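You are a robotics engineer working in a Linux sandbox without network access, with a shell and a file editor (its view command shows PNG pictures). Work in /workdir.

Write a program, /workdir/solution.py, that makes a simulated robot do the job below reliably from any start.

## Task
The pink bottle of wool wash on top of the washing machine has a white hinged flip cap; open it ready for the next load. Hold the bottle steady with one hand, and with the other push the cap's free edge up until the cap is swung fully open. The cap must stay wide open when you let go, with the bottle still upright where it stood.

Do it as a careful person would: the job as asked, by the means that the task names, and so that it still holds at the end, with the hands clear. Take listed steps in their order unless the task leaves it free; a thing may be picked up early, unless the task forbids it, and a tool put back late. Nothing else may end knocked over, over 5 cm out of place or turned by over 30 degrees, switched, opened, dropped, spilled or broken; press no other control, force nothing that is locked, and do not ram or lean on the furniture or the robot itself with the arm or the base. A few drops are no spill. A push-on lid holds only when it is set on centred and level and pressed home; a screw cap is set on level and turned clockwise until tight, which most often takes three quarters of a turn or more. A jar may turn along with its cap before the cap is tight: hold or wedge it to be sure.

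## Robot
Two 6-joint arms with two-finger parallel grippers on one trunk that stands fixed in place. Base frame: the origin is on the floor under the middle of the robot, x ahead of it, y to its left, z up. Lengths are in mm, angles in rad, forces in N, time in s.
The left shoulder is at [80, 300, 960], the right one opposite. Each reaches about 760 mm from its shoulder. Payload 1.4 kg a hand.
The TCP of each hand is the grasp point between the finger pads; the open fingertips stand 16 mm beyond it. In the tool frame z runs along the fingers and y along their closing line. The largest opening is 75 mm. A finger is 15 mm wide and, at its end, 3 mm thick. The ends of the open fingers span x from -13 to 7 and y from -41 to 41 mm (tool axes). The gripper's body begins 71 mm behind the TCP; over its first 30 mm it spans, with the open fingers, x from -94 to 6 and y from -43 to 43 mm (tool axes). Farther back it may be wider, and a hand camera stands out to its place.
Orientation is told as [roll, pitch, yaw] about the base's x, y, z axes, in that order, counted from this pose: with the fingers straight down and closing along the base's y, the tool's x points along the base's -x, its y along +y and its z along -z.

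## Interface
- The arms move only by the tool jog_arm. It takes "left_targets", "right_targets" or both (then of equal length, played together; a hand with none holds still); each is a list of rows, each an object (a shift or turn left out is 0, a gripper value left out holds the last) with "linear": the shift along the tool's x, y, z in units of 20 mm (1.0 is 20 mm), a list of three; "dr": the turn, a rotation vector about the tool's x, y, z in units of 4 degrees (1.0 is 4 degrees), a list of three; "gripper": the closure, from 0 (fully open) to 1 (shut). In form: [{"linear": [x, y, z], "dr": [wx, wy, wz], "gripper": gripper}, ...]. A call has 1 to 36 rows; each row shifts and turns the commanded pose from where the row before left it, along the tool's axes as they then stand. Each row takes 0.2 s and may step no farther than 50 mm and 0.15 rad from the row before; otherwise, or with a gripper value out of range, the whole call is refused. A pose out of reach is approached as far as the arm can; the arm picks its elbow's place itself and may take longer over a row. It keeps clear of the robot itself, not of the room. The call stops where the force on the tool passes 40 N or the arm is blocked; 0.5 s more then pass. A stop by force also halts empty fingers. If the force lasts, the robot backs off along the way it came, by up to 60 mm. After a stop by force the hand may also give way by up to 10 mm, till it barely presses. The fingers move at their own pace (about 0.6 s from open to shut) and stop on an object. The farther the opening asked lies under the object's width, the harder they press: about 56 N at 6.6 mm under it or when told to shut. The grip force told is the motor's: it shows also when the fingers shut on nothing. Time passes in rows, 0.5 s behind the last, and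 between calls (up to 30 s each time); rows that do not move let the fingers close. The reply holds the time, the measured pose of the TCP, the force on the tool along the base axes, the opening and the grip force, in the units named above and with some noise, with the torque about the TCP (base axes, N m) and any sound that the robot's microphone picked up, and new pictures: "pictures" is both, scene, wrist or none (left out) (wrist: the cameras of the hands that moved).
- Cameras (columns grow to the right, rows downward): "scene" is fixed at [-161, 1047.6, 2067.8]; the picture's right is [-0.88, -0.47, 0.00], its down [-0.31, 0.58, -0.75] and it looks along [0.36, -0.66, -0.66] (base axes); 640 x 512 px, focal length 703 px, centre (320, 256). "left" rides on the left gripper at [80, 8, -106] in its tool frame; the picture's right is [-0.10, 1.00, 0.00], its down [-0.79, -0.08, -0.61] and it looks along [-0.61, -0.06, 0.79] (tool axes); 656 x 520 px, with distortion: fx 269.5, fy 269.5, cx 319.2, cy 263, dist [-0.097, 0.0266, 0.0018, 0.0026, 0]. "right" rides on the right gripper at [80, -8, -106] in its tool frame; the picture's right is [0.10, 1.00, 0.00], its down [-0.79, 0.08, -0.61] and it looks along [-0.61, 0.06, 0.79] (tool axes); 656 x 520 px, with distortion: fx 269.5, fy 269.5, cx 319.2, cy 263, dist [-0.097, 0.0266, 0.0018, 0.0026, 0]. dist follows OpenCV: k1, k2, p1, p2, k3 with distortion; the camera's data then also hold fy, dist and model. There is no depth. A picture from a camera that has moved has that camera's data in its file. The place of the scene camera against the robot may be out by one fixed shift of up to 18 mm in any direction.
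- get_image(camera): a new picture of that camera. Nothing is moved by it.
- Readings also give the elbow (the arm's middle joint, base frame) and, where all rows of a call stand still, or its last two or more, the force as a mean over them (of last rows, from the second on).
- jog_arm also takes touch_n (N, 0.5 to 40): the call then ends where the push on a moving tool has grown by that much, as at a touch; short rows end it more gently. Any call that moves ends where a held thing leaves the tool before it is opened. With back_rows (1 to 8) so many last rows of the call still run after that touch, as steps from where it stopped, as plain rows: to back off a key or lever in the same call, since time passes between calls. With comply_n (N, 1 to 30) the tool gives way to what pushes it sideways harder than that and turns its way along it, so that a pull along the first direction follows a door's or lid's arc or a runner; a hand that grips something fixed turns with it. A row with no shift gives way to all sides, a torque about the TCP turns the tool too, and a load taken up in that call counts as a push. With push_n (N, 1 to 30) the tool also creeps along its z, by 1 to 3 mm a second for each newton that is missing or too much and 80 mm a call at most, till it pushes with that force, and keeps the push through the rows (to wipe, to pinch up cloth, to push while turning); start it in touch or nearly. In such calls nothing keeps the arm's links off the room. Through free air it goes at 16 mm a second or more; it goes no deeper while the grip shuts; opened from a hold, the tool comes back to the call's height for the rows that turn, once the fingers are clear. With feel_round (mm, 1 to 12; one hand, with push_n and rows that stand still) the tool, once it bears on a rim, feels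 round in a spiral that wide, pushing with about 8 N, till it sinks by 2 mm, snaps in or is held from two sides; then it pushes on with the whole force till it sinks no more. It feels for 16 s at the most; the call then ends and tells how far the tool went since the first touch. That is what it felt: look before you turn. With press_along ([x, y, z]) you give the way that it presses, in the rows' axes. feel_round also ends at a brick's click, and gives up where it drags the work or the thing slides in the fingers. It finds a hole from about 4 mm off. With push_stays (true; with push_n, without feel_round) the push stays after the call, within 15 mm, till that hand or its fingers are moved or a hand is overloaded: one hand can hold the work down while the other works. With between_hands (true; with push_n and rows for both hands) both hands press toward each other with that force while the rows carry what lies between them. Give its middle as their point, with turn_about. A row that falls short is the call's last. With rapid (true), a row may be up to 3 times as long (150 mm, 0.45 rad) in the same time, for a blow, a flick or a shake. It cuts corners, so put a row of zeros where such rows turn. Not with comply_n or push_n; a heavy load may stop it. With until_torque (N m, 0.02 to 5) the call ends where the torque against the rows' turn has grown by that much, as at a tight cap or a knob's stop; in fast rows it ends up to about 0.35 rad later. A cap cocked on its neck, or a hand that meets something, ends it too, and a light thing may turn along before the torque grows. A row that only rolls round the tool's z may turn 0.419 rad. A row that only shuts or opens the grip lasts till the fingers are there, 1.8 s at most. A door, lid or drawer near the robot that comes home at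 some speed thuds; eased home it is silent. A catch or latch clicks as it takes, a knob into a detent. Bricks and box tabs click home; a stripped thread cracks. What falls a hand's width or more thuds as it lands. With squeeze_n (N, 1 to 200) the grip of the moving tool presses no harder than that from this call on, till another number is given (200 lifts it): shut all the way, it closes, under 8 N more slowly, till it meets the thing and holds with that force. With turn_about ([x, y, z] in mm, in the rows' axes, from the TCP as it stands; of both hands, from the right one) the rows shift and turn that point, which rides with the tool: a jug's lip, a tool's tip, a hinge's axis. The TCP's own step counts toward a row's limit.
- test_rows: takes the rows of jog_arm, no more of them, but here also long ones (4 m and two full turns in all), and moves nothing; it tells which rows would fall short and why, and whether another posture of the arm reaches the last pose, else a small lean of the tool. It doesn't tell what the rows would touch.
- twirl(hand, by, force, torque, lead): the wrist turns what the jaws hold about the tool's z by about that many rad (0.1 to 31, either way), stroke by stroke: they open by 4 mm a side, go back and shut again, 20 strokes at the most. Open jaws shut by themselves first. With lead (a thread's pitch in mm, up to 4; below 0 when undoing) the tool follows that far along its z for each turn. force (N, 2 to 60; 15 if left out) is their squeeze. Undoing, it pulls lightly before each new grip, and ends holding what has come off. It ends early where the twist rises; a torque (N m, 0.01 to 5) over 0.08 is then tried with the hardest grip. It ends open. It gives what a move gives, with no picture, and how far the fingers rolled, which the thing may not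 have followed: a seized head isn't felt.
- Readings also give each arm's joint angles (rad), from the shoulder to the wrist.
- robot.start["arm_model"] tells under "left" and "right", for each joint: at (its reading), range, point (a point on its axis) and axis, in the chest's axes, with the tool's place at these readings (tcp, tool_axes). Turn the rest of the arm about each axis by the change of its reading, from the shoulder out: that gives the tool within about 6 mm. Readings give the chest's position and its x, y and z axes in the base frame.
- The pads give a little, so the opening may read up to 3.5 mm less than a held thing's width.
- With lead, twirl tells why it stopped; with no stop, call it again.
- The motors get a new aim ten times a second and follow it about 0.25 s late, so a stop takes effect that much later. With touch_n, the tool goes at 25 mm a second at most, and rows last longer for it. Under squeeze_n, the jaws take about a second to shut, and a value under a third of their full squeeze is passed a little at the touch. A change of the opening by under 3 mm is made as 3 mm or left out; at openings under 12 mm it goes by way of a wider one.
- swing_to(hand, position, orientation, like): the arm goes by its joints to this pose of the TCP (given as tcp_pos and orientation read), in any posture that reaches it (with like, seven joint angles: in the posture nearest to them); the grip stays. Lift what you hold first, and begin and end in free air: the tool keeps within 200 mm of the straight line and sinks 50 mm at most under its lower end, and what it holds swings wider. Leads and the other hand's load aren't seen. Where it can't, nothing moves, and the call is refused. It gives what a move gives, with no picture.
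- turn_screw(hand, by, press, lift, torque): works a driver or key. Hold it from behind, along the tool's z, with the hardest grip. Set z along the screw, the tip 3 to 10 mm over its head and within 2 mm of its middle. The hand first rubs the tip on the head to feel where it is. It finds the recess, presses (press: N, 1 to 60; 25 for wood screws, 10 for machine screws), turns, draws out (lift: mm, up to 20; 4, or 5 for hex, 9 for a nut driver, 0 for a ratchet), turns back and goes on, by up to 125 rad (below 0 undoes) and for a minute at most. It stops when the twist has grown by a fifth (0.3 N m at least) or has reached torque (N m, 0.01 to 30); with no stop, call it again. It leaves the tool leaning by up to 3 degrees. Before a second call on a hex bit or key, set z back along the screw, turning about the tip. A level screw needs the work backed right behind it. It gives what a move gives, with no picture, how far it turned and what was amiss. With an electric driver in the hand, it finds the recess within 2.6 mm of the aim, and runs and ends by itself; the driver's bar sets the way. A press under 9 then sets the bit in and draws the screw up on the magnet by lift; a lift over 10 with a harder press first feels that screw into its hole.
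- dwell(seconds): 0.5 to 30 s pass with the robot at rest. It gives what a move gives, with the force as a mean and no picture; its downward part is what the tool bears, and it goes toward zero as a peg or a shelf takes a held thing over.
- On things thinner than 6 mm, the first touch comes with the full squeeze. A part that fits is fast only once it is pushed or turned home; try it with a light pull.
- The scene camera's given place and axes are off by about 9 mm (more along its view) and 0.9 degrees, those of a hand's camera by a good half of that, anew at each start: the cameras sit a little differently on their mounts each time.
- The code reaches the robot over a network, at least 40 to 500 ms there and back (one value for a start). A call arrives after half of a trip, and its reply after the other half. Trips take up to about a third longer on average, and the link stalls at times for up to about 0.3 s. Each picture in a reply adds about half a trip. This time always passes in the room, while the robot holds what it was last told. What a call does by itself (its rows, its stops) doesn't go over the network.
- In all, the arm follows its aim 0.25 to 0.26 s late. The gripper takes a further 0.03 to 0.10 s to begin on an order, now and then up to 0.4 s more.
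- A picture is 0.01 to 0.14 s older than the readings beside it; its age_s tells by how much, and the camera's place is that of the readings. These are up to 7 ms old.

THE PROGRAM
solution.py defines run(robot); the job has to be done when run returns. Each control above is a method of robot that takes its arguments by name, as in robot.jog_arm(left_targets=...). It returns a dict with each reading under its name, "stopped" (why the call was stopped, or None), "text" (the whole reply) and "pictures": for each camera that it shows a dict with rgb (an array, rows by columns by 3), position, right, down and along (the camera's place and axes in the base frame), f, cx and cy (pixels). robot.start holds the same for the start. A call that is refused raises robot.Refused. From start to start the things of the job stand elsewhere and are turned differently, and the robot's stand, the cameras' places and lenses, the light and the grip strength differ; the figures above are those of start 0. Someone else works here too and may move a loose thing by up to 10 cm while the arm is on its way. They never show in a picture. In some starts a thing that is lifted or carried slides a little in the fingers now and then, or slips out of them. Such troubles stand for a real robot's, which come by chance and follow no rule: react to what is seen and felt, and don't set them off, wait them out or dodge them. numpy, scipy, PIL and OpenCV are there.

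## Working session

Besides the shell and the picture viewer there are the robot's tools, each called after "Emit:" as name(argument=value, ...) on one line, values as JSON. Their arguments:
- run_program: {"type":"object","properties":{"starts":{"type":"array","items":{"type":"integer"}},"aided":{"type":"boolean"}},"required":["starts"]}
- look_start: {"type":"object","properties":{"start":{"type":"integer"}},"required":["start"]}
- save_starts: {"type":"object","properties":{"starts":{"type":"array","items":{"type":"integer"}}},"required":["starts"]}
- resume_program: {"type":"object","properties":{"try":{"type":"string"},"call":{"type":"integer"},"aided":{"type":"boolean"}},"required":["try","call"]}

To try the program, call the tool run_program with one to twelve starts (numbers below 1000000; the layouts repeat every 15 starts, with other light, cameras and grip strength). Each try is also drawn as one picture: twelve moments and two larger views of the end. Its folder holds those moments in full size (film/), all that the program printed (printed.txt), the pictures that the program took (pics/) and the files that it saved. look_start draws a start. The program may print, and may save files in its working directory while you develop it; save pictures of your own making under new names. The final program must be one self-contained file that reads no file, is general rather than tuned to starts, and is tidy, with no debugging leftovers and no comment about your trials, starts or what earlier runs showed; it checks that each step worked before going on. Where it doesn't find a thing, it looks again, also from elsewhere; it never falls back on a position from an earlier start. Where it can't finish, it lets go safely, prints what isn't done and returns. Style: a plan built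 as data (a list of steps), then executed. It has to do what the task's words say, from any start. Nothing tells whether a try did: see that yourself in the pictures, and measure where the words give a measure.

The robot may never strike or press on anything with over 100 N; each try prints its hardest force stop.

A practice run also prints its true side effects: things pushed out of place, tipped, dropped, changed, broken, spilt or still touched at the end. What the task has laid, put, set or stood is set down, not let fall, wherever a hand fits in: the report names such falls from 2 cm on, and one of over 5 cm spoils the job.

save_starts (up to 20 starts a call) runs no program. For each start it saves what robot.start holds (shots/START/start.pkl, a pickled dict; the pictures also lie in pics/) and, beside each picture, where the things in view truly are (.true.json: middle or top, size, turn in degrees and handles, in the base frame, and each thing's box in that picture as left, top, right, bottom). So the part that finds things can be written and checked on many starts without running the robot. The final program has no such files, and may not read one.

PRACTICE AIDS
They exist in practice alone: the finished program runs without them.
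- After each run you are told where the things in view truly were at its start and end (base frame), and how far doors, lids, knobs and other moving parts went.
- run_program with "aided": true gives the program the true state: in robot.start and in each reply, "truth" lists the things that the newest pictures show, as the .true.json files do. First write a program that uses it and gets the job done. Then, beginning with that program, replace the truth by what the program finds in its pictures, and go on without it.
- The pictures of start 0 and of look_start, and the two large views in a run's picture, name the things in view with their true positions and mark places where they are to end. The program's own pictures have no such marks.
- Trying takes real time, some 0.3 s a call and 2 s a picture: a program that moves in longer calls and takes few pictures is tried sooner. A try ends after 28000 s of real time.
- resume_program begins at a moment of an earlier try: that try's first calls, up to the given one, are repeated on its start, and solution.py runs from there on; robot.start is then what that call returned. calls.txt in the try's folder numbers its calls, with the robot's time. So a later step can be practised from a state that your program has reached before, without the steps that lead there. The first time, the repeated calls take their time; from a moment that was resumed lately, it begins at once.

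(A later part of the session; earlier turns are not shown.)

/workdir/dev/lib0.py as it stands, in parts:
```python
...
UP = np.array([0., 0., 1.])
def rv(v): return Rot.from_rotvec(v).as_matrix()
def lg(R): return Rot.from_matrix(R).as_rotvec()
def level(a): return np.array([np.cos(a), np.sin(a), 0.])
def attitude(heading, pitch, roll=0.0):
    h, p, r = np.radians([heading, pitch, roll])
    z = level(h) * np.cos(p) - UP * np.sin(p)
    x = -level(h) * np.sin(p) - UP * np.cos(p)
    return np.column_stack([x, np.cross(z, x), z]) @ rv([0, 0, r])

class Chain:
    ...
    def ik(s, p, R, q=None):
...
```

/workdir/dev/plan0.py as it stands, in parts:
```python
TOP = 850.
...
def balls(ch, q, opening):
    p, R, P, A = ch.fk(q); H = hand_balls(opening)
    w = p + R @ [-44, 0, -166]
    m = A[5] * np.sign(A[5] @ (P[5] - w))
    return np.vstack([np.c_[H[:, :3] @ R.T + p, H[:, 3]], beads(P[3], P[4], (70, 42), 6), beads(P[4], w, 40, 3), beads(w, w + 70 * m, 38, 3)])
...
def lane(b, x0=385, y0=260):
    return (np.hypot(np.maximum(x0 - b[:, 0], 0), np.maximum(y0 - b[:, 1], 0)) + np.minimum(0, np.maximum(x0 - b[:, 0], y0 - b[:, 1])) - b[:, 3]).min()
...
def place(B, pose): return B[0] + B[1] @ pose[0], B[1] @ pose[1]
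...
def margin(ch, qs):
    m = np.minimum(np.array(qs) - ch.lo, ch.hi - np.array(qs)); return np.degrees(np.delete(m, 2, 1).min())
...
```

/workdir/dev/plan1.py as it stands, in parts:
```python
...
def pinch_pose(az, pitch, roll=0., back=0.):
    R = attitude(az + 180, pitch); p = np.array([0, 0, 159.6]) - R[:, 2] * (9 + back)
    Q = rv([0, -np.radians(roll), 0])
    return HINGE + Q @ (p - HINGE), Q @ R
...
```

Emit:
run_program(starts=[9], aided=true)

```text
start 9: the program ran to its end; ended at 70 s after 74 calls; force stops 0; side effects: wool wash is still touched; picture: runs/017_start9/film.png
truly, at the start (base frame, mm): wool wash bottle middle [585.0, -73.0, 927.0], turned -116.0 degrees; wool wash flip cap middle [585.0, -73.0, 1007.0], turned to -0.0 degrees (shut 0.0, open 130.0); detergent tablet middle [480.0, -320.0, 858.0], turned 80.0 degrees; washing machine start button middle [394.0, -345.0, 760.0], slid to -0.0 (shut 0.0, open 2.0); washing machine power button middle [394.0, -240.0, 760.0], slid to -0.0 (shut 0.0, open 2.0); tumble dryer start button middle [374.0, 295.0, 760.0], slid to -0.0 (shut 0.0, open 2.0); detergent tablet middle [560.0, -310.0, 858.0], turned 105.0 degrees; tumble dryer power button middle [374.0, 400.0, 760.0], slid to -0.0 (shut 0.0, open 2.0); washing machine program dial middle [386.0, -85.0, 776.0], turned to 0.0 degrees (shut 0.0, open 315.0); laundry token middle [670.0, -320.0, 852.0], turned 120.0 degrees; tumble dryer program dial middle [366.0, 555.0, 776.0], turned to 0.0 degrees (shut 0.0, open 315.0); washing machine soap drawer middle [477.0, 96.0, 770.0], slid to 0.0 (shut 0.0, open 200.0); token tin lid middle [798.0, -300.0, 888.0], turned to -0.0 degrees (shut 0.0, open 100.0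); token tin middle [800.0, -300.0, 867.0], turned -95.0 degrees; laundry basket middle [630.0, 550.0, 985.0], turned -90.0 degrees
truly, at the end (base frame, mm): wool wash bottle middle [593.0, -70.0, 927.0], turned -114.0 degrees; wool wash flip cap middle [610.0, -77.0, 1021.0], turned to 91.1 degrees (shut 0.0, open 130.0); detergent tablet middle [560.0, -310.0, 858.0], turned 105.0 degrees; washing machine soap drawer middle [477.0, 96.0, 770.0], slid to 0.0 (shut 0.0, open 200.0); laundry token middle [670.0, -320.0, 852.0], turned 120.0 degrees; detergent tablet middle [480.0, -320.0, 858.0], turned 80.0 degrees; wool dryer ball middle [870.0, 45.0, 882.0], turned 90.0 degrees; token tin lid middle [798.0, -300.0, 888.0], turned to -0.0 degrees (shut 0.0, open 100.0); token tin middle [800.0, -300.0, 867.0], turned -95.0 degrees; wool dryer ball middle [870.0, 130.0, 882.0], turned 90.0 degrees; washer water valve middle [913.0, -250.0, 1122.0], turned to 90.0 degrees (shut 0.0, open 90.0)
truly, parts that move: wool wash flip cap turns from 0 (shut) to 130 (open) degrees: -0 at the start, -0 to 91.1 on the way, 91.1 at the end; washing machine start button slides from 0 (shut) to 2 (open) mm: -0 at the start, -0 to -0 on the way, -0 at the end; washing machine power button slides from 0 (shut) to 2 (open) mm: -0 at the start, -0 to -0 on the way, -0 at the end; tumble dryer start button slides from 0 (shut) to 2 (open) mm: -0 at the start, -0 to -0 on the way, -0 at the end; tumble dryer power button slides from 0 (shut) to 2 (open) mm: -0 at the start, -0 to -0 on the way, -0 at the end; washing machine program dial turns from 0 (shut) to 315 (open) degrees: 0 at the start, 0 to 0 on the way, 0 at the end; tumble dryer program dial turns from 0 (shut) to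 315 (open) degrees: 0 at the start, 0 to 0 on the way, 0 at the end; washing machine soap drawer slides from 0 (shut) to 200 (open) mm: 0 at the start, 0 to 0 on the way, 0 at the end
ft pre2 tip [ 25.2 -39.6 104.9] dB [-1.  -3.5  1.2] [ 0.1  0.1 -0.3] 291 0.22 ([585.0, -73.0, 927.0], -116.0, 0, 'CAP', -0.0)
 settle left 1 [-0.9  0.2 -0.6] [0.3 0.8 0.1]
grip 48.8 34.8 [-2.3  0.5  0.9]
27.0 right held tip [-14.1  88.7 167.8] dB [ 5.8  6.6 -1.4] [-5.4  1.9 -0.1] 165 0.29 ([589.0, -73.0, 927.0], -115.0, 0, 'CAP', -0.0)
 settle right 2 [ 0.7 -0.5 -0.8] [ 0.   0.1 -0. ]
31.3 right near tip [ -1.9   5.7 160.5] dB [-4.  -4.6  0.2] [ 6.7 -1.6  0.7] 157 0.26 ([589.0, -73.0, 927.0], -115.0, 0, 'CAP', -0.0)
 settle right 6 [-0.5  0.1 -2.3] [ 0.3 -0.7  0.2]
38.4 right at tip [ -0.7  -5.2 153. ] dB [-1.2 -0.5 -0.5] [-1.7  0.2  0.3] 202 0.29 ([589.0, -73.0, 927.0], -115.0, 0, 'CAP', -0.0)
8 pinch 0.0 [-0.5  0.7  0.1] [ 1. -1.  6.] 0.05 31.2 H [0. 0. 0.] 0 CAP 0.0 
9 roll 0.4 [-0.5 -1.9  0.3] [ 3. -2.  7.] 0.4 31.2 H [0. 0. 0.] 0 CAP 0.1 
10 roll 1.8 [-0.4 -3.5 -0.1] [ 3. -1.  7.] 0.57 31.2 H [ 0. -0.  0.] 1 CAP 0.2 
11 roll 4.8 [-0.3 -3.5 -0.5] [ 2. -0.  7.] 0.62 31.2 H [ 0. -1.  0.] 2 CAP 0.5 
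12 roll 10.3 [-0.7 -1.   0.5] [ 1. -1.  7.] 0.22 31.4 H [ 1. -0.  0.] 1 CAP 6.8 
13 roll 13.9 [-1.  -0.5  0.7] [ 0. -1.  7.] 0.21 31.4 H [1. 0. 0.] 1 CAP 10.6 
14 roll 16.9 [-1.2 -0.4  0.7] [-0. -1.  6.] 0.15 31.5 H [1. 0. 0.] 1 CAP 13.8 
15 roll 20.7 [-1.1  0.4  0.9] [-1. -1.  6.] 0.01 31.5 H [1. 0. 0.] 1 CAP 19.1 
16 roll 23.7 [-1.   0.3  0.9] [-1. -1.  5.] -0.01 30.6 H [1. 0. 0.] 1 CAP 24.6 
17 roll 26.9 [-1.2  0.6  0.9] [-1. -2.  4.] 0.01 30.6 H [1. 0. 0.] 1 CAP 28.0 
18 roll 30.3 [-1.4  1.   0.9] [-1. -2.  4.] -0.03 30.6 H [ 0. -0.  0.] 1 CAP 31.4 
19 roll 40.1 [-1.4  1.7  0.9] [-2. -1.  5.] -0.01 30.6 H [-0. -1.  0.] 0 CAP 41.4 
20 roll 49.5 [-1.4  2.1  0.8] [-1. -0.  5.] -0.09 30.6 H [-1. -2.  0.] 0 CAP 51.0 
21 roll 58.5 [-1.4  2.1  0.5] [-0.  0.  6.] 0.02 30.6 H [-2. -2.  0.] 0 CAP 60.2 
22 roll 67.4 [-1.3  2.1  0. ] [-1.  0.  6.] 0.03 30.6 H [-2. -2.  0.] 0 CAP 69.2 
23 roll 75.7 [-1.6  1.4 -0.5] [-1.  0.  6.] -0.04 30.6 H [-2. -2.  0.] 1 CAP 77.5 
24 roll 82.3 [-1.9 -1.  -0.6] [-3.  0.  5.] 0.01 30.6 H [-2. -2.  0.] 1 CAP 84.2 
25 roll 82.4 [-1.8 -9.9 -0.7] [-6.  0.  3.] -0.08 30.6 H [-2. -2.  0.] 1 CAP 84.2 
26 roll 85.2 [ -2.2 -16.1   0.2] [-8.  1.  0.] 0.05 30.6 H [-2. -3.  0.] 0 CAP 87.0 
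27 roll 88.3 [ -3.4 -21.9   1.4] [-10.   3.  -2.] 0.07 30.6 H [-2. -3.  0.] 0 CAP 90.0 
28 roll 89.4 [ -3.8 -29.8   1.6] [-11.   3.  -5.] 0.09 30.6 H [-2. -3.  0.] 0 CAP 91.1 
29 free 91.7 [ -5.2 -27.5   2.1] [-9.  4. -1.] 0.09 52.4 H [-2. -3.  0.] 0 CAP 91.1
```

```bash
cd /workdir && cat > dev/plan2.py <<'EOF'
from scipy.spatial.distance import cdist
HINGE = np.array([-16., 0, 155])
def hold_pose(az, back=0., pitch=7., z=108., roll=0):
    R = attitude(az + 180, pitch, roll)
    return np.array([0, 0, z]) + level(np.radians(az)) * (back + 10) + UP * back * 0.2, R
def swell(b, B):
    b = b.copy(); b[:, 3] += np.minimum(0.08 * np.linalg.norm(b[:, :3] - B[0] - UP * 150, axis=1), 12); return b
def gap(a, b): return (cdist(a[:, :3], b[:, :3]) - a[:, 3:] - b[:, 3]).min()
SEEDS = [np.array([0.4, 0.2, 0, 2.2, -0.3, 1.57, 0]), np.array([0, 0.6, 0, 1.3, 1.1, 0.6, 1.5]), np.array([0, 0.6, 0, 1.3, 1.1, 2.5, -1.5]), np.array([0, 0.6, 0, 1.3, 1.1, 0.6, -1.5]), np.array([0, 0.6, 0, 1.3, 1.1, 2.5, 1.5])]
def solve(ch, B, poses, seeds=SEEDS[:1]):
    for q in seeds:
        qs = []
        for pose in poses:
            q = ch.ik(*place(B, pose), q)
            if q is None: break
            qs.append(q)
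        else: return qs
def choose(chains, xy, tab, corner=(385, 260), top=1, ROLL=40):
    B = (np.r_[xy, TOP], rv(UP * np.radians(tab)))
    H = []; O = []
    for side, ch in chains.items():
        for az in range(0, 360, 10):
            if np.cos(np.radians(az + tab)) > 0.5: continue
            qs = solve(ch, B, [hold_pose(az), hold_pose(az, 60)])
            if qs is None: continue
            b = swell(balls(ch, qs[0], 54 + 8 * np.cos(np.radians(2 * az))), B); ln = min(lane(balls(ch, q, 75), *corner) for q in qs); m = margin(ch, qs)
            off = abs((az % 180) - 90)
            c = min(off, 45) / 90 + max(0, 12 - m) ** 2 / 25 + max(0, 25 - ln) / 10
            H.append((c, side, az, b, round(ln), round(m)))
        for a0 in (90, 270):
            for phi in range(-50, 51, 10):
                for pitch in (5, 20, 35, 50, 65, 80):
                    az = a0 + phi
                    if np.cos(np.radians(az + tab)) > 0.5: continue
                    poses = [pinch_pose(az, pitch, 0, 30)] + [pinch_pose(az, pitch, r) for r in (0, ROLL / 2, ROLL)]
                    qs = solve(ch, B, poses)
                    if qs is None: continue
                    b = np.vstack([balls(ch, q, o) for q, o in zip(qs, (46, 46, 32, 40))]); ln = lane(b, *corner); m = margin(ch, qs)
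                    c = (phi / 30) ** 2 + max(0, 12 - m) ** 2 / 25 + max(0, 25 - ln) / 10
                    O.append((c, side, (az, pitch), swell(b, B), round(ln), round(m)))
    out = []
    for c, h, o in sorted(((h[0] + o[0], h, o) for h in H for o in O if h[1] != o[1]), key=lambda t: t[0]):
        if len(out) >= top and c > sorted(out)[top - 1][0]: break
        g = gap(h[3], o[3])
        out.append((round(float(c + max(0, 10 - g) ** 2 / 25), 2), 'H', h[1], h[2], 'lane', h[4], 'm', h[5], 'O', o[2], 'lane', o[4], 'm', o[5], 'gap', round(g)))
    return sorted(out)[:top]
EOF
cat > dev/t_plan1.py <<'EOF'
for f in ('lib0','plan0','plan1','plan2'): exec(open(f'dev/{f}.py').read())
import sys
LAY=[((605,-130),154),((450,-133),67),((454,-35),118),((595,47),-67),((536,-68),72),((500,-103),54),((479,18),102),((491,-84),90),((433,116),-10),((585,-73),154),((614,119),-113),((464,81),-80),((516,133),-162),((591,-23),118),((470,22),112)]
COR=[(385 if i in(0,7,13) else 485 if i==5 else 435, 260 if i in (2,3,9) else 360 if i in (8,10,11,12) else 310) for i in range(15)]
st=pickle.load(open('shots/0/start.pkl','rb'))
chains={s:Chain(st['arm_model'][s],np.array(st['chest position'])) for s in ('left','right')}
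def f(i): return choose(chains,*LAY[i],COR[i],1,int(sys.argv[1]))
if __name__=='__main__':
    from multiprocessing import Pool
    for i,r in enumerate(Pool().map(f,range(15))):
        print(i,LAY[i],*(r[0] if r else []))
EOF
time OMP_NUM_THREADS=1 python dev/t_plan1.py 40;  OMP_NUM_THREADS=1 python dev/t_plan1.py 18
```

```text
0 ((605, -130), 154) 1.97 H left 300 lane 60 m 24 O (100, 5) lane 425 m 12 gap 4
1 ((450, -133), 67) 3.21 H left 10 lane 116 m 12 O (130, 65) lane 380 m 20 gap 5
2 ((454, -35), 118) 1.86 H left 350 lane 50 m 36 O (110, 65) lane 223 m 12 gap 5
3 ((595, 47), -67) 6.66 H right 340 lane 204 m 9 O (220, 35) lane 40 m 45 gap 1
4 ((536, -68), 72) 4.35 H left 10 lane 56 m 8 O (130, 50) lane 323 m 39 gap 4
5 ((500, -103), 54) 3.24 H right 200 lane 396 m 12 O (50, 5) lane 166 m 40 gap 5
6 ((479, 18), 102) 3.68 H left 0 lane 18 m 20 O (120, 50) lane 239 m 39 gap 4
7 ((491, -84), 90) 2.27 H left 350 lane 54 m 9 O (110, 65) lane 330 m 11 gap 5
8 ((433, 116), -10) 0.23 H right 280 lane 237 m 25 O (100, 35) lane 49 m 14 gap 10
9 ((585, -73), 154) 2.66 H left 310 lane 29 m 30 O (100, 5) lane 318 m 18 gap 3
10 ((614, 119), -113) 3.02 H right 20 lane 232 m 21 O (250, 35) lane 29 m 33 gap 3
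11 ((464, 81), -80) 2.66 H right 0 lane 265 m 10 O (240, 65) lane 111 m 16 gap 5
12 ((516, 133), -162) 2.18 H right 80 lane 214 m 14 O (270, 20) lane 9 m 14 gap 7
13 ((591, -23), 118) 3.47 H left 350 lane 29 m 30 O (120, 35) lane 308 m 29 gap 3
14 ((470, 22), 112) 2.9 H left 0 lane 48 m 32 O (120, 50) lane 237 m 38 gap 4
0 ((605, -130), 154) 1.97 H left 300 lane 60 m 24 O (100, 5) lane 425 m 12 gap 4
1 ((450, -133), 67) 3.21 H left 10 lane 116 m 12 O (130, 65) lane 380 m 20 gap 5
2 ((454, -35), 118) 1.86 H left 350 lane 50 m 36 O (110, 65) lane 223 m 12 gap 5
3 ((595, 47), -67) 6.66 H right 340 lane 204 m 9 O (220, 35) lane 59 m 65 gap 1
4 ((536, -68), 72) 4.01 H right 190 lane 365 m 9 O (50, 20) lane 147 m 62 gap 4
5 ((500, -103), 54) 3.05 H right 200 lane 396 m 12 O (60, 20) lane 195 m 57 gap 4
6 ((479, 18), 102) 3.68 H left 0 lane 18 m 20 O (120, 50) lane 239 m 39 gap 4
7 ((491, -84), 90) 2.27 H left 350 lane 54 m 9 O (110, 65) lane 330 m 11 gap 5
8 ((433, 116), -10) 0.22 H right 280 lane 237 m 25 O (100, 35) lane 49 m 14 gap 11
9 ((585, -73), 154) 2.66 H left 310 lane 29 m 30 O (100, 5) lane 318 m 19 gap 3
10 ((614, 119), -113) 2.92 H right 20 lane 232 m 21 O (240, 35) lane 46 m 39 gap 4
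11 ((464, 81), -80) 2.66 H right 0 lane 265 m 10 O (240, 65) lane 154 m 16 gap 5
12 ((516, 133), -162) 0.5 H right 80 lane 214 m 14 O (270, 35) lane 40 m 14 gap 7
13 ((591, -23), 118) 3.47 H left 350 lane 29 m 30 O (120, 35) lane 308 m 43 gap 3
14 ((470, 22), 112) 2.9 H left 0 lane 48 m 32 O (120, 50) lane 237 m 38 gap 4
real	0m21.401s
user	0m39.606s
sys	0m0.139s
```

```bash
cd /workdir && cat > dev/t_play.py <<'EOF'
for f in ('lib0','plan0','vis0'): exec(open(f'dev/{f}.py').read())
import sys
np.set_printoptions(suppress=True,precision=1,linewidth=200)
for run,side in (('007_start7','left'),('006_start7','left'),('016_start7','right')):
    print(run)
    G=pickle.load(open(f'runs/{run}/log.pkl','rb')); B0=None
    for tag,cam,r in G:
        if cam!=side or 'B' not in r or tag=='up': continue
        rd=r['reading']; p=np.array(rd[side+'_tcp_pos']); B=r['B']
        if B0 is None: B0=B
        true=B[1].T@(p-B[0]); read=B0[1].T@(p-B0[0])
        print(tag.ljust(5),np.delete(np.degrees(rd[side+'_joint angles']),2),'seen',true,'seen-read',true-read,np.degrees(lg(B0[1].T@B[1])))
EOF
python dev/t_play.py
```

```text
007_start7
pre   [ 32.5  15.  126.3 -38.2  63.6 -95.8] seen [ 79.9   3.8 161.1] seen-read [0. 0. 0.] [0. 0. 0.]
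near  [ 38.8  19.6 123.8 -41.6  73.7 -94.7] seen [ 44.8  11.9 150.9] seen-read [-1.9  2.  -0.7] [ 0.   0.1 -3. ]
near  [ 38.9  21.1 121.3 -39.9  70.5 -95.5] seen [ 33.    9.7 150. ] seen-read [-0.9 -0.7 -0.9] [ 0.2  0.2 -0.3]
in    [ 40.1  21.  121.2 -40.   74.3 -94.9] seen [ 32.6  11.2 150.1] seen-read [-0.2  0.6 -1. ] [-0.   0.1 -1.7]
in    [ 40.2  21.5 120.8 -40.2  74.3 -94.9] seen [ 31.7  13.  150.4] seen-read [ 0.9  3.4 -1.1] [-0.   0.2 -5. ]
in    [ 38.9  22.5 119.1 -39.5  69.5 -95.2] seen [ 32.7  10.1 150.2] seen-read [ 6.3  3.5 -1.8] [ 0.  -0.2 -1.7]
in    [ 40.1  23.1 117.9 -38.9  73.  -95.1] seen [ 31.7  13.  150.6] seen-read [10.2  8.5 -2.1] [-0.5 -0.9 -6.5]
in    [ 39.3  24.4 115.2 -36.6  69.2 -96.9] seen [ 32.2  10.2 149.9] seen-read [18.7  9.3 -4. ] [-0.8 -3.5 -3.6]
in    [ 41.   24.7 112.3 -32.3  73.2 -98.4] seen [ 32.1  12.6 150.1] seen-read [26.6 13.2 -6. ] [-1.3 -6.9 -6.9]
006_start7
pre   [ 17.7  33.9  93.1 -12.2  30.4  67.1] seen [ 80.6   9.8 164.4] seen-read [0. 0. 0.] [0. 0. 0.]
near  [ 21.3  39.4  87.2 -12.6  34.   68.3] seen [ 46.9  -1.6 148. ] seen-read [ 1.  -1.3 -2.4] [-0.1 -0.  -0.2]
near  [ 22.3  39.3  86.5 -12.6  34.6  69. ] seen [ 40.4  -0.7 152.4] seen-read [ 2.9 -2.8 -2.6] [-0.1  0.  -0.3]
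in    [ 22.6  39.4  86.4 -12.6  34.7  69.2] seen [ 37.8   1.1 152.9] seen-read [ 2.8 -2.5 -2.6] [-0.1 -0.1 -0.2]
in    [ 22.9  39.4  86.1 -12.6  34.9  69.4] seen [ 35.1   1.4 154.2] seen-read [ 2.7 -2.6 -2.5] [-0.1  0.  -0.3]
in    [ 23.2  39.4  85.5 -12.6  35.2  69.5] seen [ 32.2   1.1 157.7] seen-read [ 2.6 -2.2 -2.7] [ 0.  -0.  -0.3]
in    [ 23.4  39.4  85.3 -12.6  35.4  69.7] seen [ 31.3   0.9 158.9] seen-read [ 2.8 -2.4 -2.6] [ 0.   0.  -0.5]
016_start7
pre   [ 31.8  30.4  43.7  79.3 105.1  28.1] seen [ -2.5  46.8 232. ] seen-read [0. 0. 0.] [0. 0. 0.]
held  [ 31.8  30.5  43.6  79.3 106.   28.1] seen [ -1.9  47.2 232.1] seen-read [ 3.1  2.4 -0.1] [ 0.1 -0.4  1.8]
near  [ 28.9  28.5  58.5  63.3 103.   30.1] seen [ -0.9  12.7 186.4] seen-read [ 1.8 -0.8 -2.9] [-0.3  0.  -0.1]
at    [ 28.7  21.1  77.5  41.9 105.7  33.7] seen [ -5.4 -10.5 169.5] seen-read [-5.1 -5.1 -3. ] [-1.7  1.   2.2]
```

```bash
cd /workdir; ls; ls dev runs; cat dev/lib0.py dev/plan0.py dev/plan1.py
```

```text
dev
pics
runs
shots
solution.py
start0
dev:
D.pkl
S.pkl
crops.png
e1.py
e10.py
e11.py
e12.py
e2.py
e3.py
e4.py
e5.py
e6.py
e7.py
e8.py
e9.py
hand0.py
hand1.py
lib0.py
m0.png
m1.png
mkstate.py
montage.py
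plan0.py
plan1.py
plan2.py
showlog.py
st.py
t_fit.py
t_gap.py
t_gap1.py
t_hull.py
t_k.py
t_o.py
t_pink.py
t_plan.py
t_plan1.py
t_play.py
t_prof.py
t_shape.py
t_stiff.py
t_tip.py
t_tip2.py
v.png
vis0.py
zoom.py

runs:
002_start7
003_start7
004_start11
004_start12
005_start7
006_start7
007_start7
008_start9
009_start9
010_start9
011_start9
012_start9
013_start9
014_start9
015_start9
016_start7
017_start9
import numpy as np, cv2, pickle, time
from scipy.spatial.transform import Rotation as Rot

DOWN = np.diag([-1.0, 1.0, -1.0])
UP = np.array([0., 0., 1.])
def rv(v): return Rot.from_rotvec(v).as_matrix()
def lg(R): return Rot.from_matrix(R).as_rotvec()
def level(a): return np.array([np.cos(a), np.sin(a), 0.])
def attitude(heading, pitch, roll=0.0):
    h, p, r = np.radians([heading, pitch, roll])
    z = level(h) * np.cos(p) - UP * np.sin(p)
    x = -level(h) * np.sin(p) - UP * np.cos(p)
    return np.column_stack([x, np.cross(z, x), z]) @ rv([0, 0, r])

class Chain:
    def __init__(s, m, chest):
        s.at = np.array(m['at']); s.lo, s.hi = np.array(m['range']).T
        s.point = np.array(m['point']) + chest; s.axis = np.array(m['axis'])
        s.tcp = np.array(m['tcp']) + chest; s.R = np.array(m['tool_axes']).T
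    def fk(s, q):
        R = np.eye(3); t = np.zeros(3); P = []; A = []
        for p, a, d in zip(s.point, s.axis, q - s.at):
            P.append(R @ p + t); A.append(R @ a)
            Q = cv2.Rodrigues(a * d)[0]
            t = t + R @ (p - Q @ p); R = R @ Q
        return R @ s.tcp + t, R @ s.R, np.array(P), np.array(A)
    def ik(s, p, R, q=None):
        q = (s.at if q is None else q).copy()
        for _ in range(60):
            p0, R0, P, A = s.fk(q)
            e = np.r_[(p - p0) / 300, cv2.Rodrigues(R @ R0.T)[0].ravel()]
            if np.linalg.norm(e) < 1e-3: return q
            J = np.vstack([np.cross(A, p0 - P).T / 300, A.T])
            d = np.linalg.solve(J.T @ J + 1e-3 * np.eye(7), J.T @ e)
            q = np.clip(q + d * min(1, 0.5 / np.abs(d).max()), s.lo, s.hi)
        return None

LOG = []
class Arm:
    def __init__(s, robot, side):
        s.robot = robot; s.side = side; s.r = robot.start
        s.cp, s.cR = s.pose()
    def pose(s):
        return np.array(s.r[s.side + '_tcp_pos']), Rot.from_euler('xyz', s.r[s.side + '_orientation']).as_matrix() @ DOWN
    def rows(s, poses, step=30., turn=0.12):
        rows = []; p, R = s.cp, s.cR
        for p1, R1 in poses:
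            w = lg(R.T @ R1); n = int(max(1, np.ceil(np.linalg.norm(p1 - p) / step), np.ceil(np.linalg.norm(w) / turn)))
            d = (p1 - p) / n
            for i in range(n):
                rows.append({'linear': (R.T @ d / 20).tolist(), 'dr': (np.degrees(w / n) / 4).tolist()})
                R = R @ rv(w / n)
            p = p1
        s.cp, s.cR = np.array(p, float), R
        return rows
    def send(s, rows, tag='', **k):
        for i in range(0, len(rows), 36):
            s.r = s.robot.jog_arm(**{s.side + '_targets': rows[i:i + 36]}, **k)
        s.show(tag)
        return s.r
    def show(s, tag):
        p, R = s.pose()
        print(f"{s.r['clock']:.1f} {s.side} {tag} cmd", s.cp.round(1), 'err', (p - s.cp).round(1), 'rot', np.degrees(lg(R @ s.cR.T)).round(1), 'F', s.r[s.side + '_ft_force'], 'op', s.r[s.side + '_opening'], s.r[s.side + '_gripper_force'], s.r['stopped'] or '')
    def go(s, p, R=None, step=30., grip=None, tag='', **k):
        rows = s.rows([(np.array(p, float), s.cR if R is None else R)], step)
        if grip is not None: rows[0]['gripper'] = grip
        return s.send(rows, tag, **k)
def snap(robot, cam, tag):
    r = robot.get_image(camera=cam)
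    LOG.append((tag, cam, r))
    pickle.dump(LOG, open('log.pkl', 'wb'))
    return r
def truth(r, name):
    return [o for o in r['truth'] if o['name'] == name][0]
TOP = 850.
TIP = np.array([3.5, 0, 15])
def beads(a, b, r, n):
    return np.c_[np.linspace(a, b, n), np.linspace(*np.broadcast_to(r, 2), n)]
def hand_balls(opening):
    h = opening / 2; B = [beads([-44, 0, -166], [-44, 0, -100], 36, 3), beads([0, 0, -115], [70, 0, -115], 12, 4), beads([88, 0, -116], [88, 0, -116], 28, 1)]
    for x in (-80, -44, -8): B.append(beads([x, -38, -82], [x, 38, -82], 18, 4))
    for s in (-1, 1):
        for x in (-74, -44, -14):
            B.append(beads([0, s * (h + 2), 10], [x, s * (h + 17), -60], (5, 17), 5))
    return np.vstack(B)
def balls(ch, q, opening):
    p, R, P, A = ch.fk(q); H = hand_balls(opening)
    w = p + R @ [-44, 0, -166]
    m = A[5] * np.sign(A[5] @ (P[5] - w))
    return np.vstack([np.c_[H[:, :3] @ R.T + p, H[:, 3]], beads(P[3], P[4], (70, 42), 6), beads(P[4], w, 40, 3), beads(w, w + 70 * m, 38, 3)])
def gap(a, b):
    return (np.linalg.norm(a[:, None, :3] - b[None, :, :3], axis=2) - a[:, None, 3] - b[None, :, 3]).min()
def lane(b, x0=385, y0=260):
    return (np.hypot(np.maximum(x0 - b[:, 0], 0), np.maximum(y0 - b[:, 1], 0)) + np.minimum(0, np.maximum(x0 - b[:, 0], y0 - b[:, 1])) - b[:, 3]).min()
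def hold_pose(az, back=0., pitch=22., z=92.):
    R = attitude(az + 180, pitch)
    return np.array([0, 0, z]) + level(np.radians(az)) * back + UP * back * 0.2, R
def open_pose(beta, s, tip, pitch=12.):
    R = attitude(-s * beta + 180, pitch, -90 * s)
    return np.array(tip, float) - R @ TIP, R
def place(B, pose): return B[0] + B[1] @ pose[0], B[1] @ pose[1]
def solve(ch, B, poses):
    qs = []; q = None
    for pose in poses:
        q = ch.ik(*place(B, pose), q if q is not None else np.array([0.4, 0.2, 0, 2.2, -0.3, 1.57, 0]))
        if q is None: return None
        qs.append(q)
    return qs
def margin(ch, qs):
    m = np.minimum(np.array(qs) - ch.lo, ch.hi - np.array(qs)); return np.degrees(np.delete(m, 2, 1).min())
def choose(chains, xy, tab, top=1):
    B = (np.r_[xy, TOP], rv(UP * np.radians(tab)))
    H = []; O = []
    for side, ch in chains.items():
        for az in range(60, 301, 10):
            if np.cos(np.radians(az + tab)) > 0.5: continue
            qs = solve(ch, B, [hold_pose(az), hold_pose(az, 70)])
            if qs is None: continue
            b = balls(ch, qs[0], 55); ln = min(lane(balls(ch, q, 75)) for q in qs); m = margin(ch, qs)
            off = abs((az % 180) - 90)
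            c = min(off, 45) / 20 + max(0, 15 - m) ** 2 / 25 + max(0, 25 - ln) / 10
            H.append((c, side, az, b, round(ln), round(m)))
        for s in (-1, 1):
            for beta in range(-10, 91, 10):
                qs = solve(ch, B, [open_pose(beta, s, t) for t in ([15, 0, 148], [50, 0, 150], [15, 0, 190], [-30, 0, 175])])
                if qs is None: continue
                b = np.vstack([balls(ch, q, 0) for q in qs]); ln = lane(b); m = margin(ch, qs)
                c = ((beta - 35) / 35) ** 2 + max(0, 15 - m) ** 2 / 25 + max(0, 25 - ln) / 10
                O.append((c, side, (beta, s), b, round(ln), round(m)))
    out = []
    for h in H:
        for o in O:
            if h[1] == o[1]: continue
            g = gap(h[3], o[3])
            out.append((round(h[0] + o[0] + max(0, 25 - g) ** 2 / 50, 2), h[1], h[2], 'lane', h[4], 'm', h[5], o[2], 'lane', o[4], 'm', o[5], 'gap', round(g)))
    return sorted(out)[:top]
def hand_balls(opening):
    h = opening / 2; B = [beads([-44, 0, -185], [-44, 0, -115], 32, 4), beads([0, 0, -115], [88, 0, -116], (8, 18), 5)]
    for x, z in ((-83, -60), (-63, -50), (-43, -28), (-22, -6), (0, 13)):
        B.append(beads([x, -38, -81], [x, 38, -81], 13, 5))
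        for s in (-1, 1):
            B.append(beads([x, s * (h + 3 + (13 - z) / 8), z], [x, s * (h + 14), -62], (4 + (13 - z) / 8, 14), 2 + (z + 62) // 10))
    return np.vstack(B)
HINGE = np.array([-16., 0, 155])
def hold_pose(az, back=0., pitch=12., z=106.):
    R = attitude(az + 180, pitch)
    return np.array([0, 0, z]) + level(np.radians(az)) * (back + 8) + UP * back * 0.2, R
def pinch_pose(az, pitch, roll=0., back=0.):
    R = attitude(az + 180, pitch); p = np.array([0, 0, 159.6]) - R[:, 2] * (9 + back)
    Q = rv([0, -np.radians(roll), 0])
    return HINGE + Q @ (p - HINGE), Q @ R
def choose(chains, xy, tab, top=1):
    B = (np.r_[xy, TOP], rv(UP * np.radians(tab)))
    H = []; O = []
    for side, ch in chains.items():
        for az in range(0, 360, 10):
            if np.cos(np.radians(az + tab)) > 0.5: continue
            qs = solve(ch, B, [hold_pose(az), hold_pose(az, 70)])
            if qs is None: continue
            b = balls(ch, qs[0], 55); ln = min(lane(balls(ch, q, 75)) for q in qs); m = margin(ch, qs)
            off = abs((az % 180) - 90)
            c = min(off, 45) / 45 + max(0, 15 - m) ** 2 / 25 + max(0, 25 - ln) / 20
            H.append((c, side, az, b, round(ln), round(m)))
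        for a0 in (90, 270):
            for phi in range(-40, 41, 10):
                for pitch in range(15, 106, 15):
                    az = a0 + phi
                    poses = [pinch_pose(az, pitch, 0, 40)] + [pinch_pose(az, pitch, r) for r in (0, 25, 45)]
                    qs = solve(ch, B, poses)
                    if qs is None: continue
                    b = np.vstack([balls(ch, q, o) for q, o in zip(qs, (50, 50, 32, 45))]); ln = lane(b); m = margin(ch, qs)
                    c = (phi / 25) ** 2 + max(0, 15 - m) ** 2 / 25 + max(0, 25 - ln) / 20
                    O.append((c, side, (az, pitch), b, round(ln), round(m)))
    out = []
    for h in H:
        for o in O:
            if h[1] == o[1]: continue
            g = gap(h[3], o[3])
            out.append((round(float(h[0] + o[0] + max(0, 20 - g) ** 2 / 100), 2), 'H', h[1], h[2], 'lane', h[4], 'm', h[5], 'O', o[2], 'lane', o[4], 'm', o[5], 'gap', round(g)))
    return sorted(out)[:top]
```

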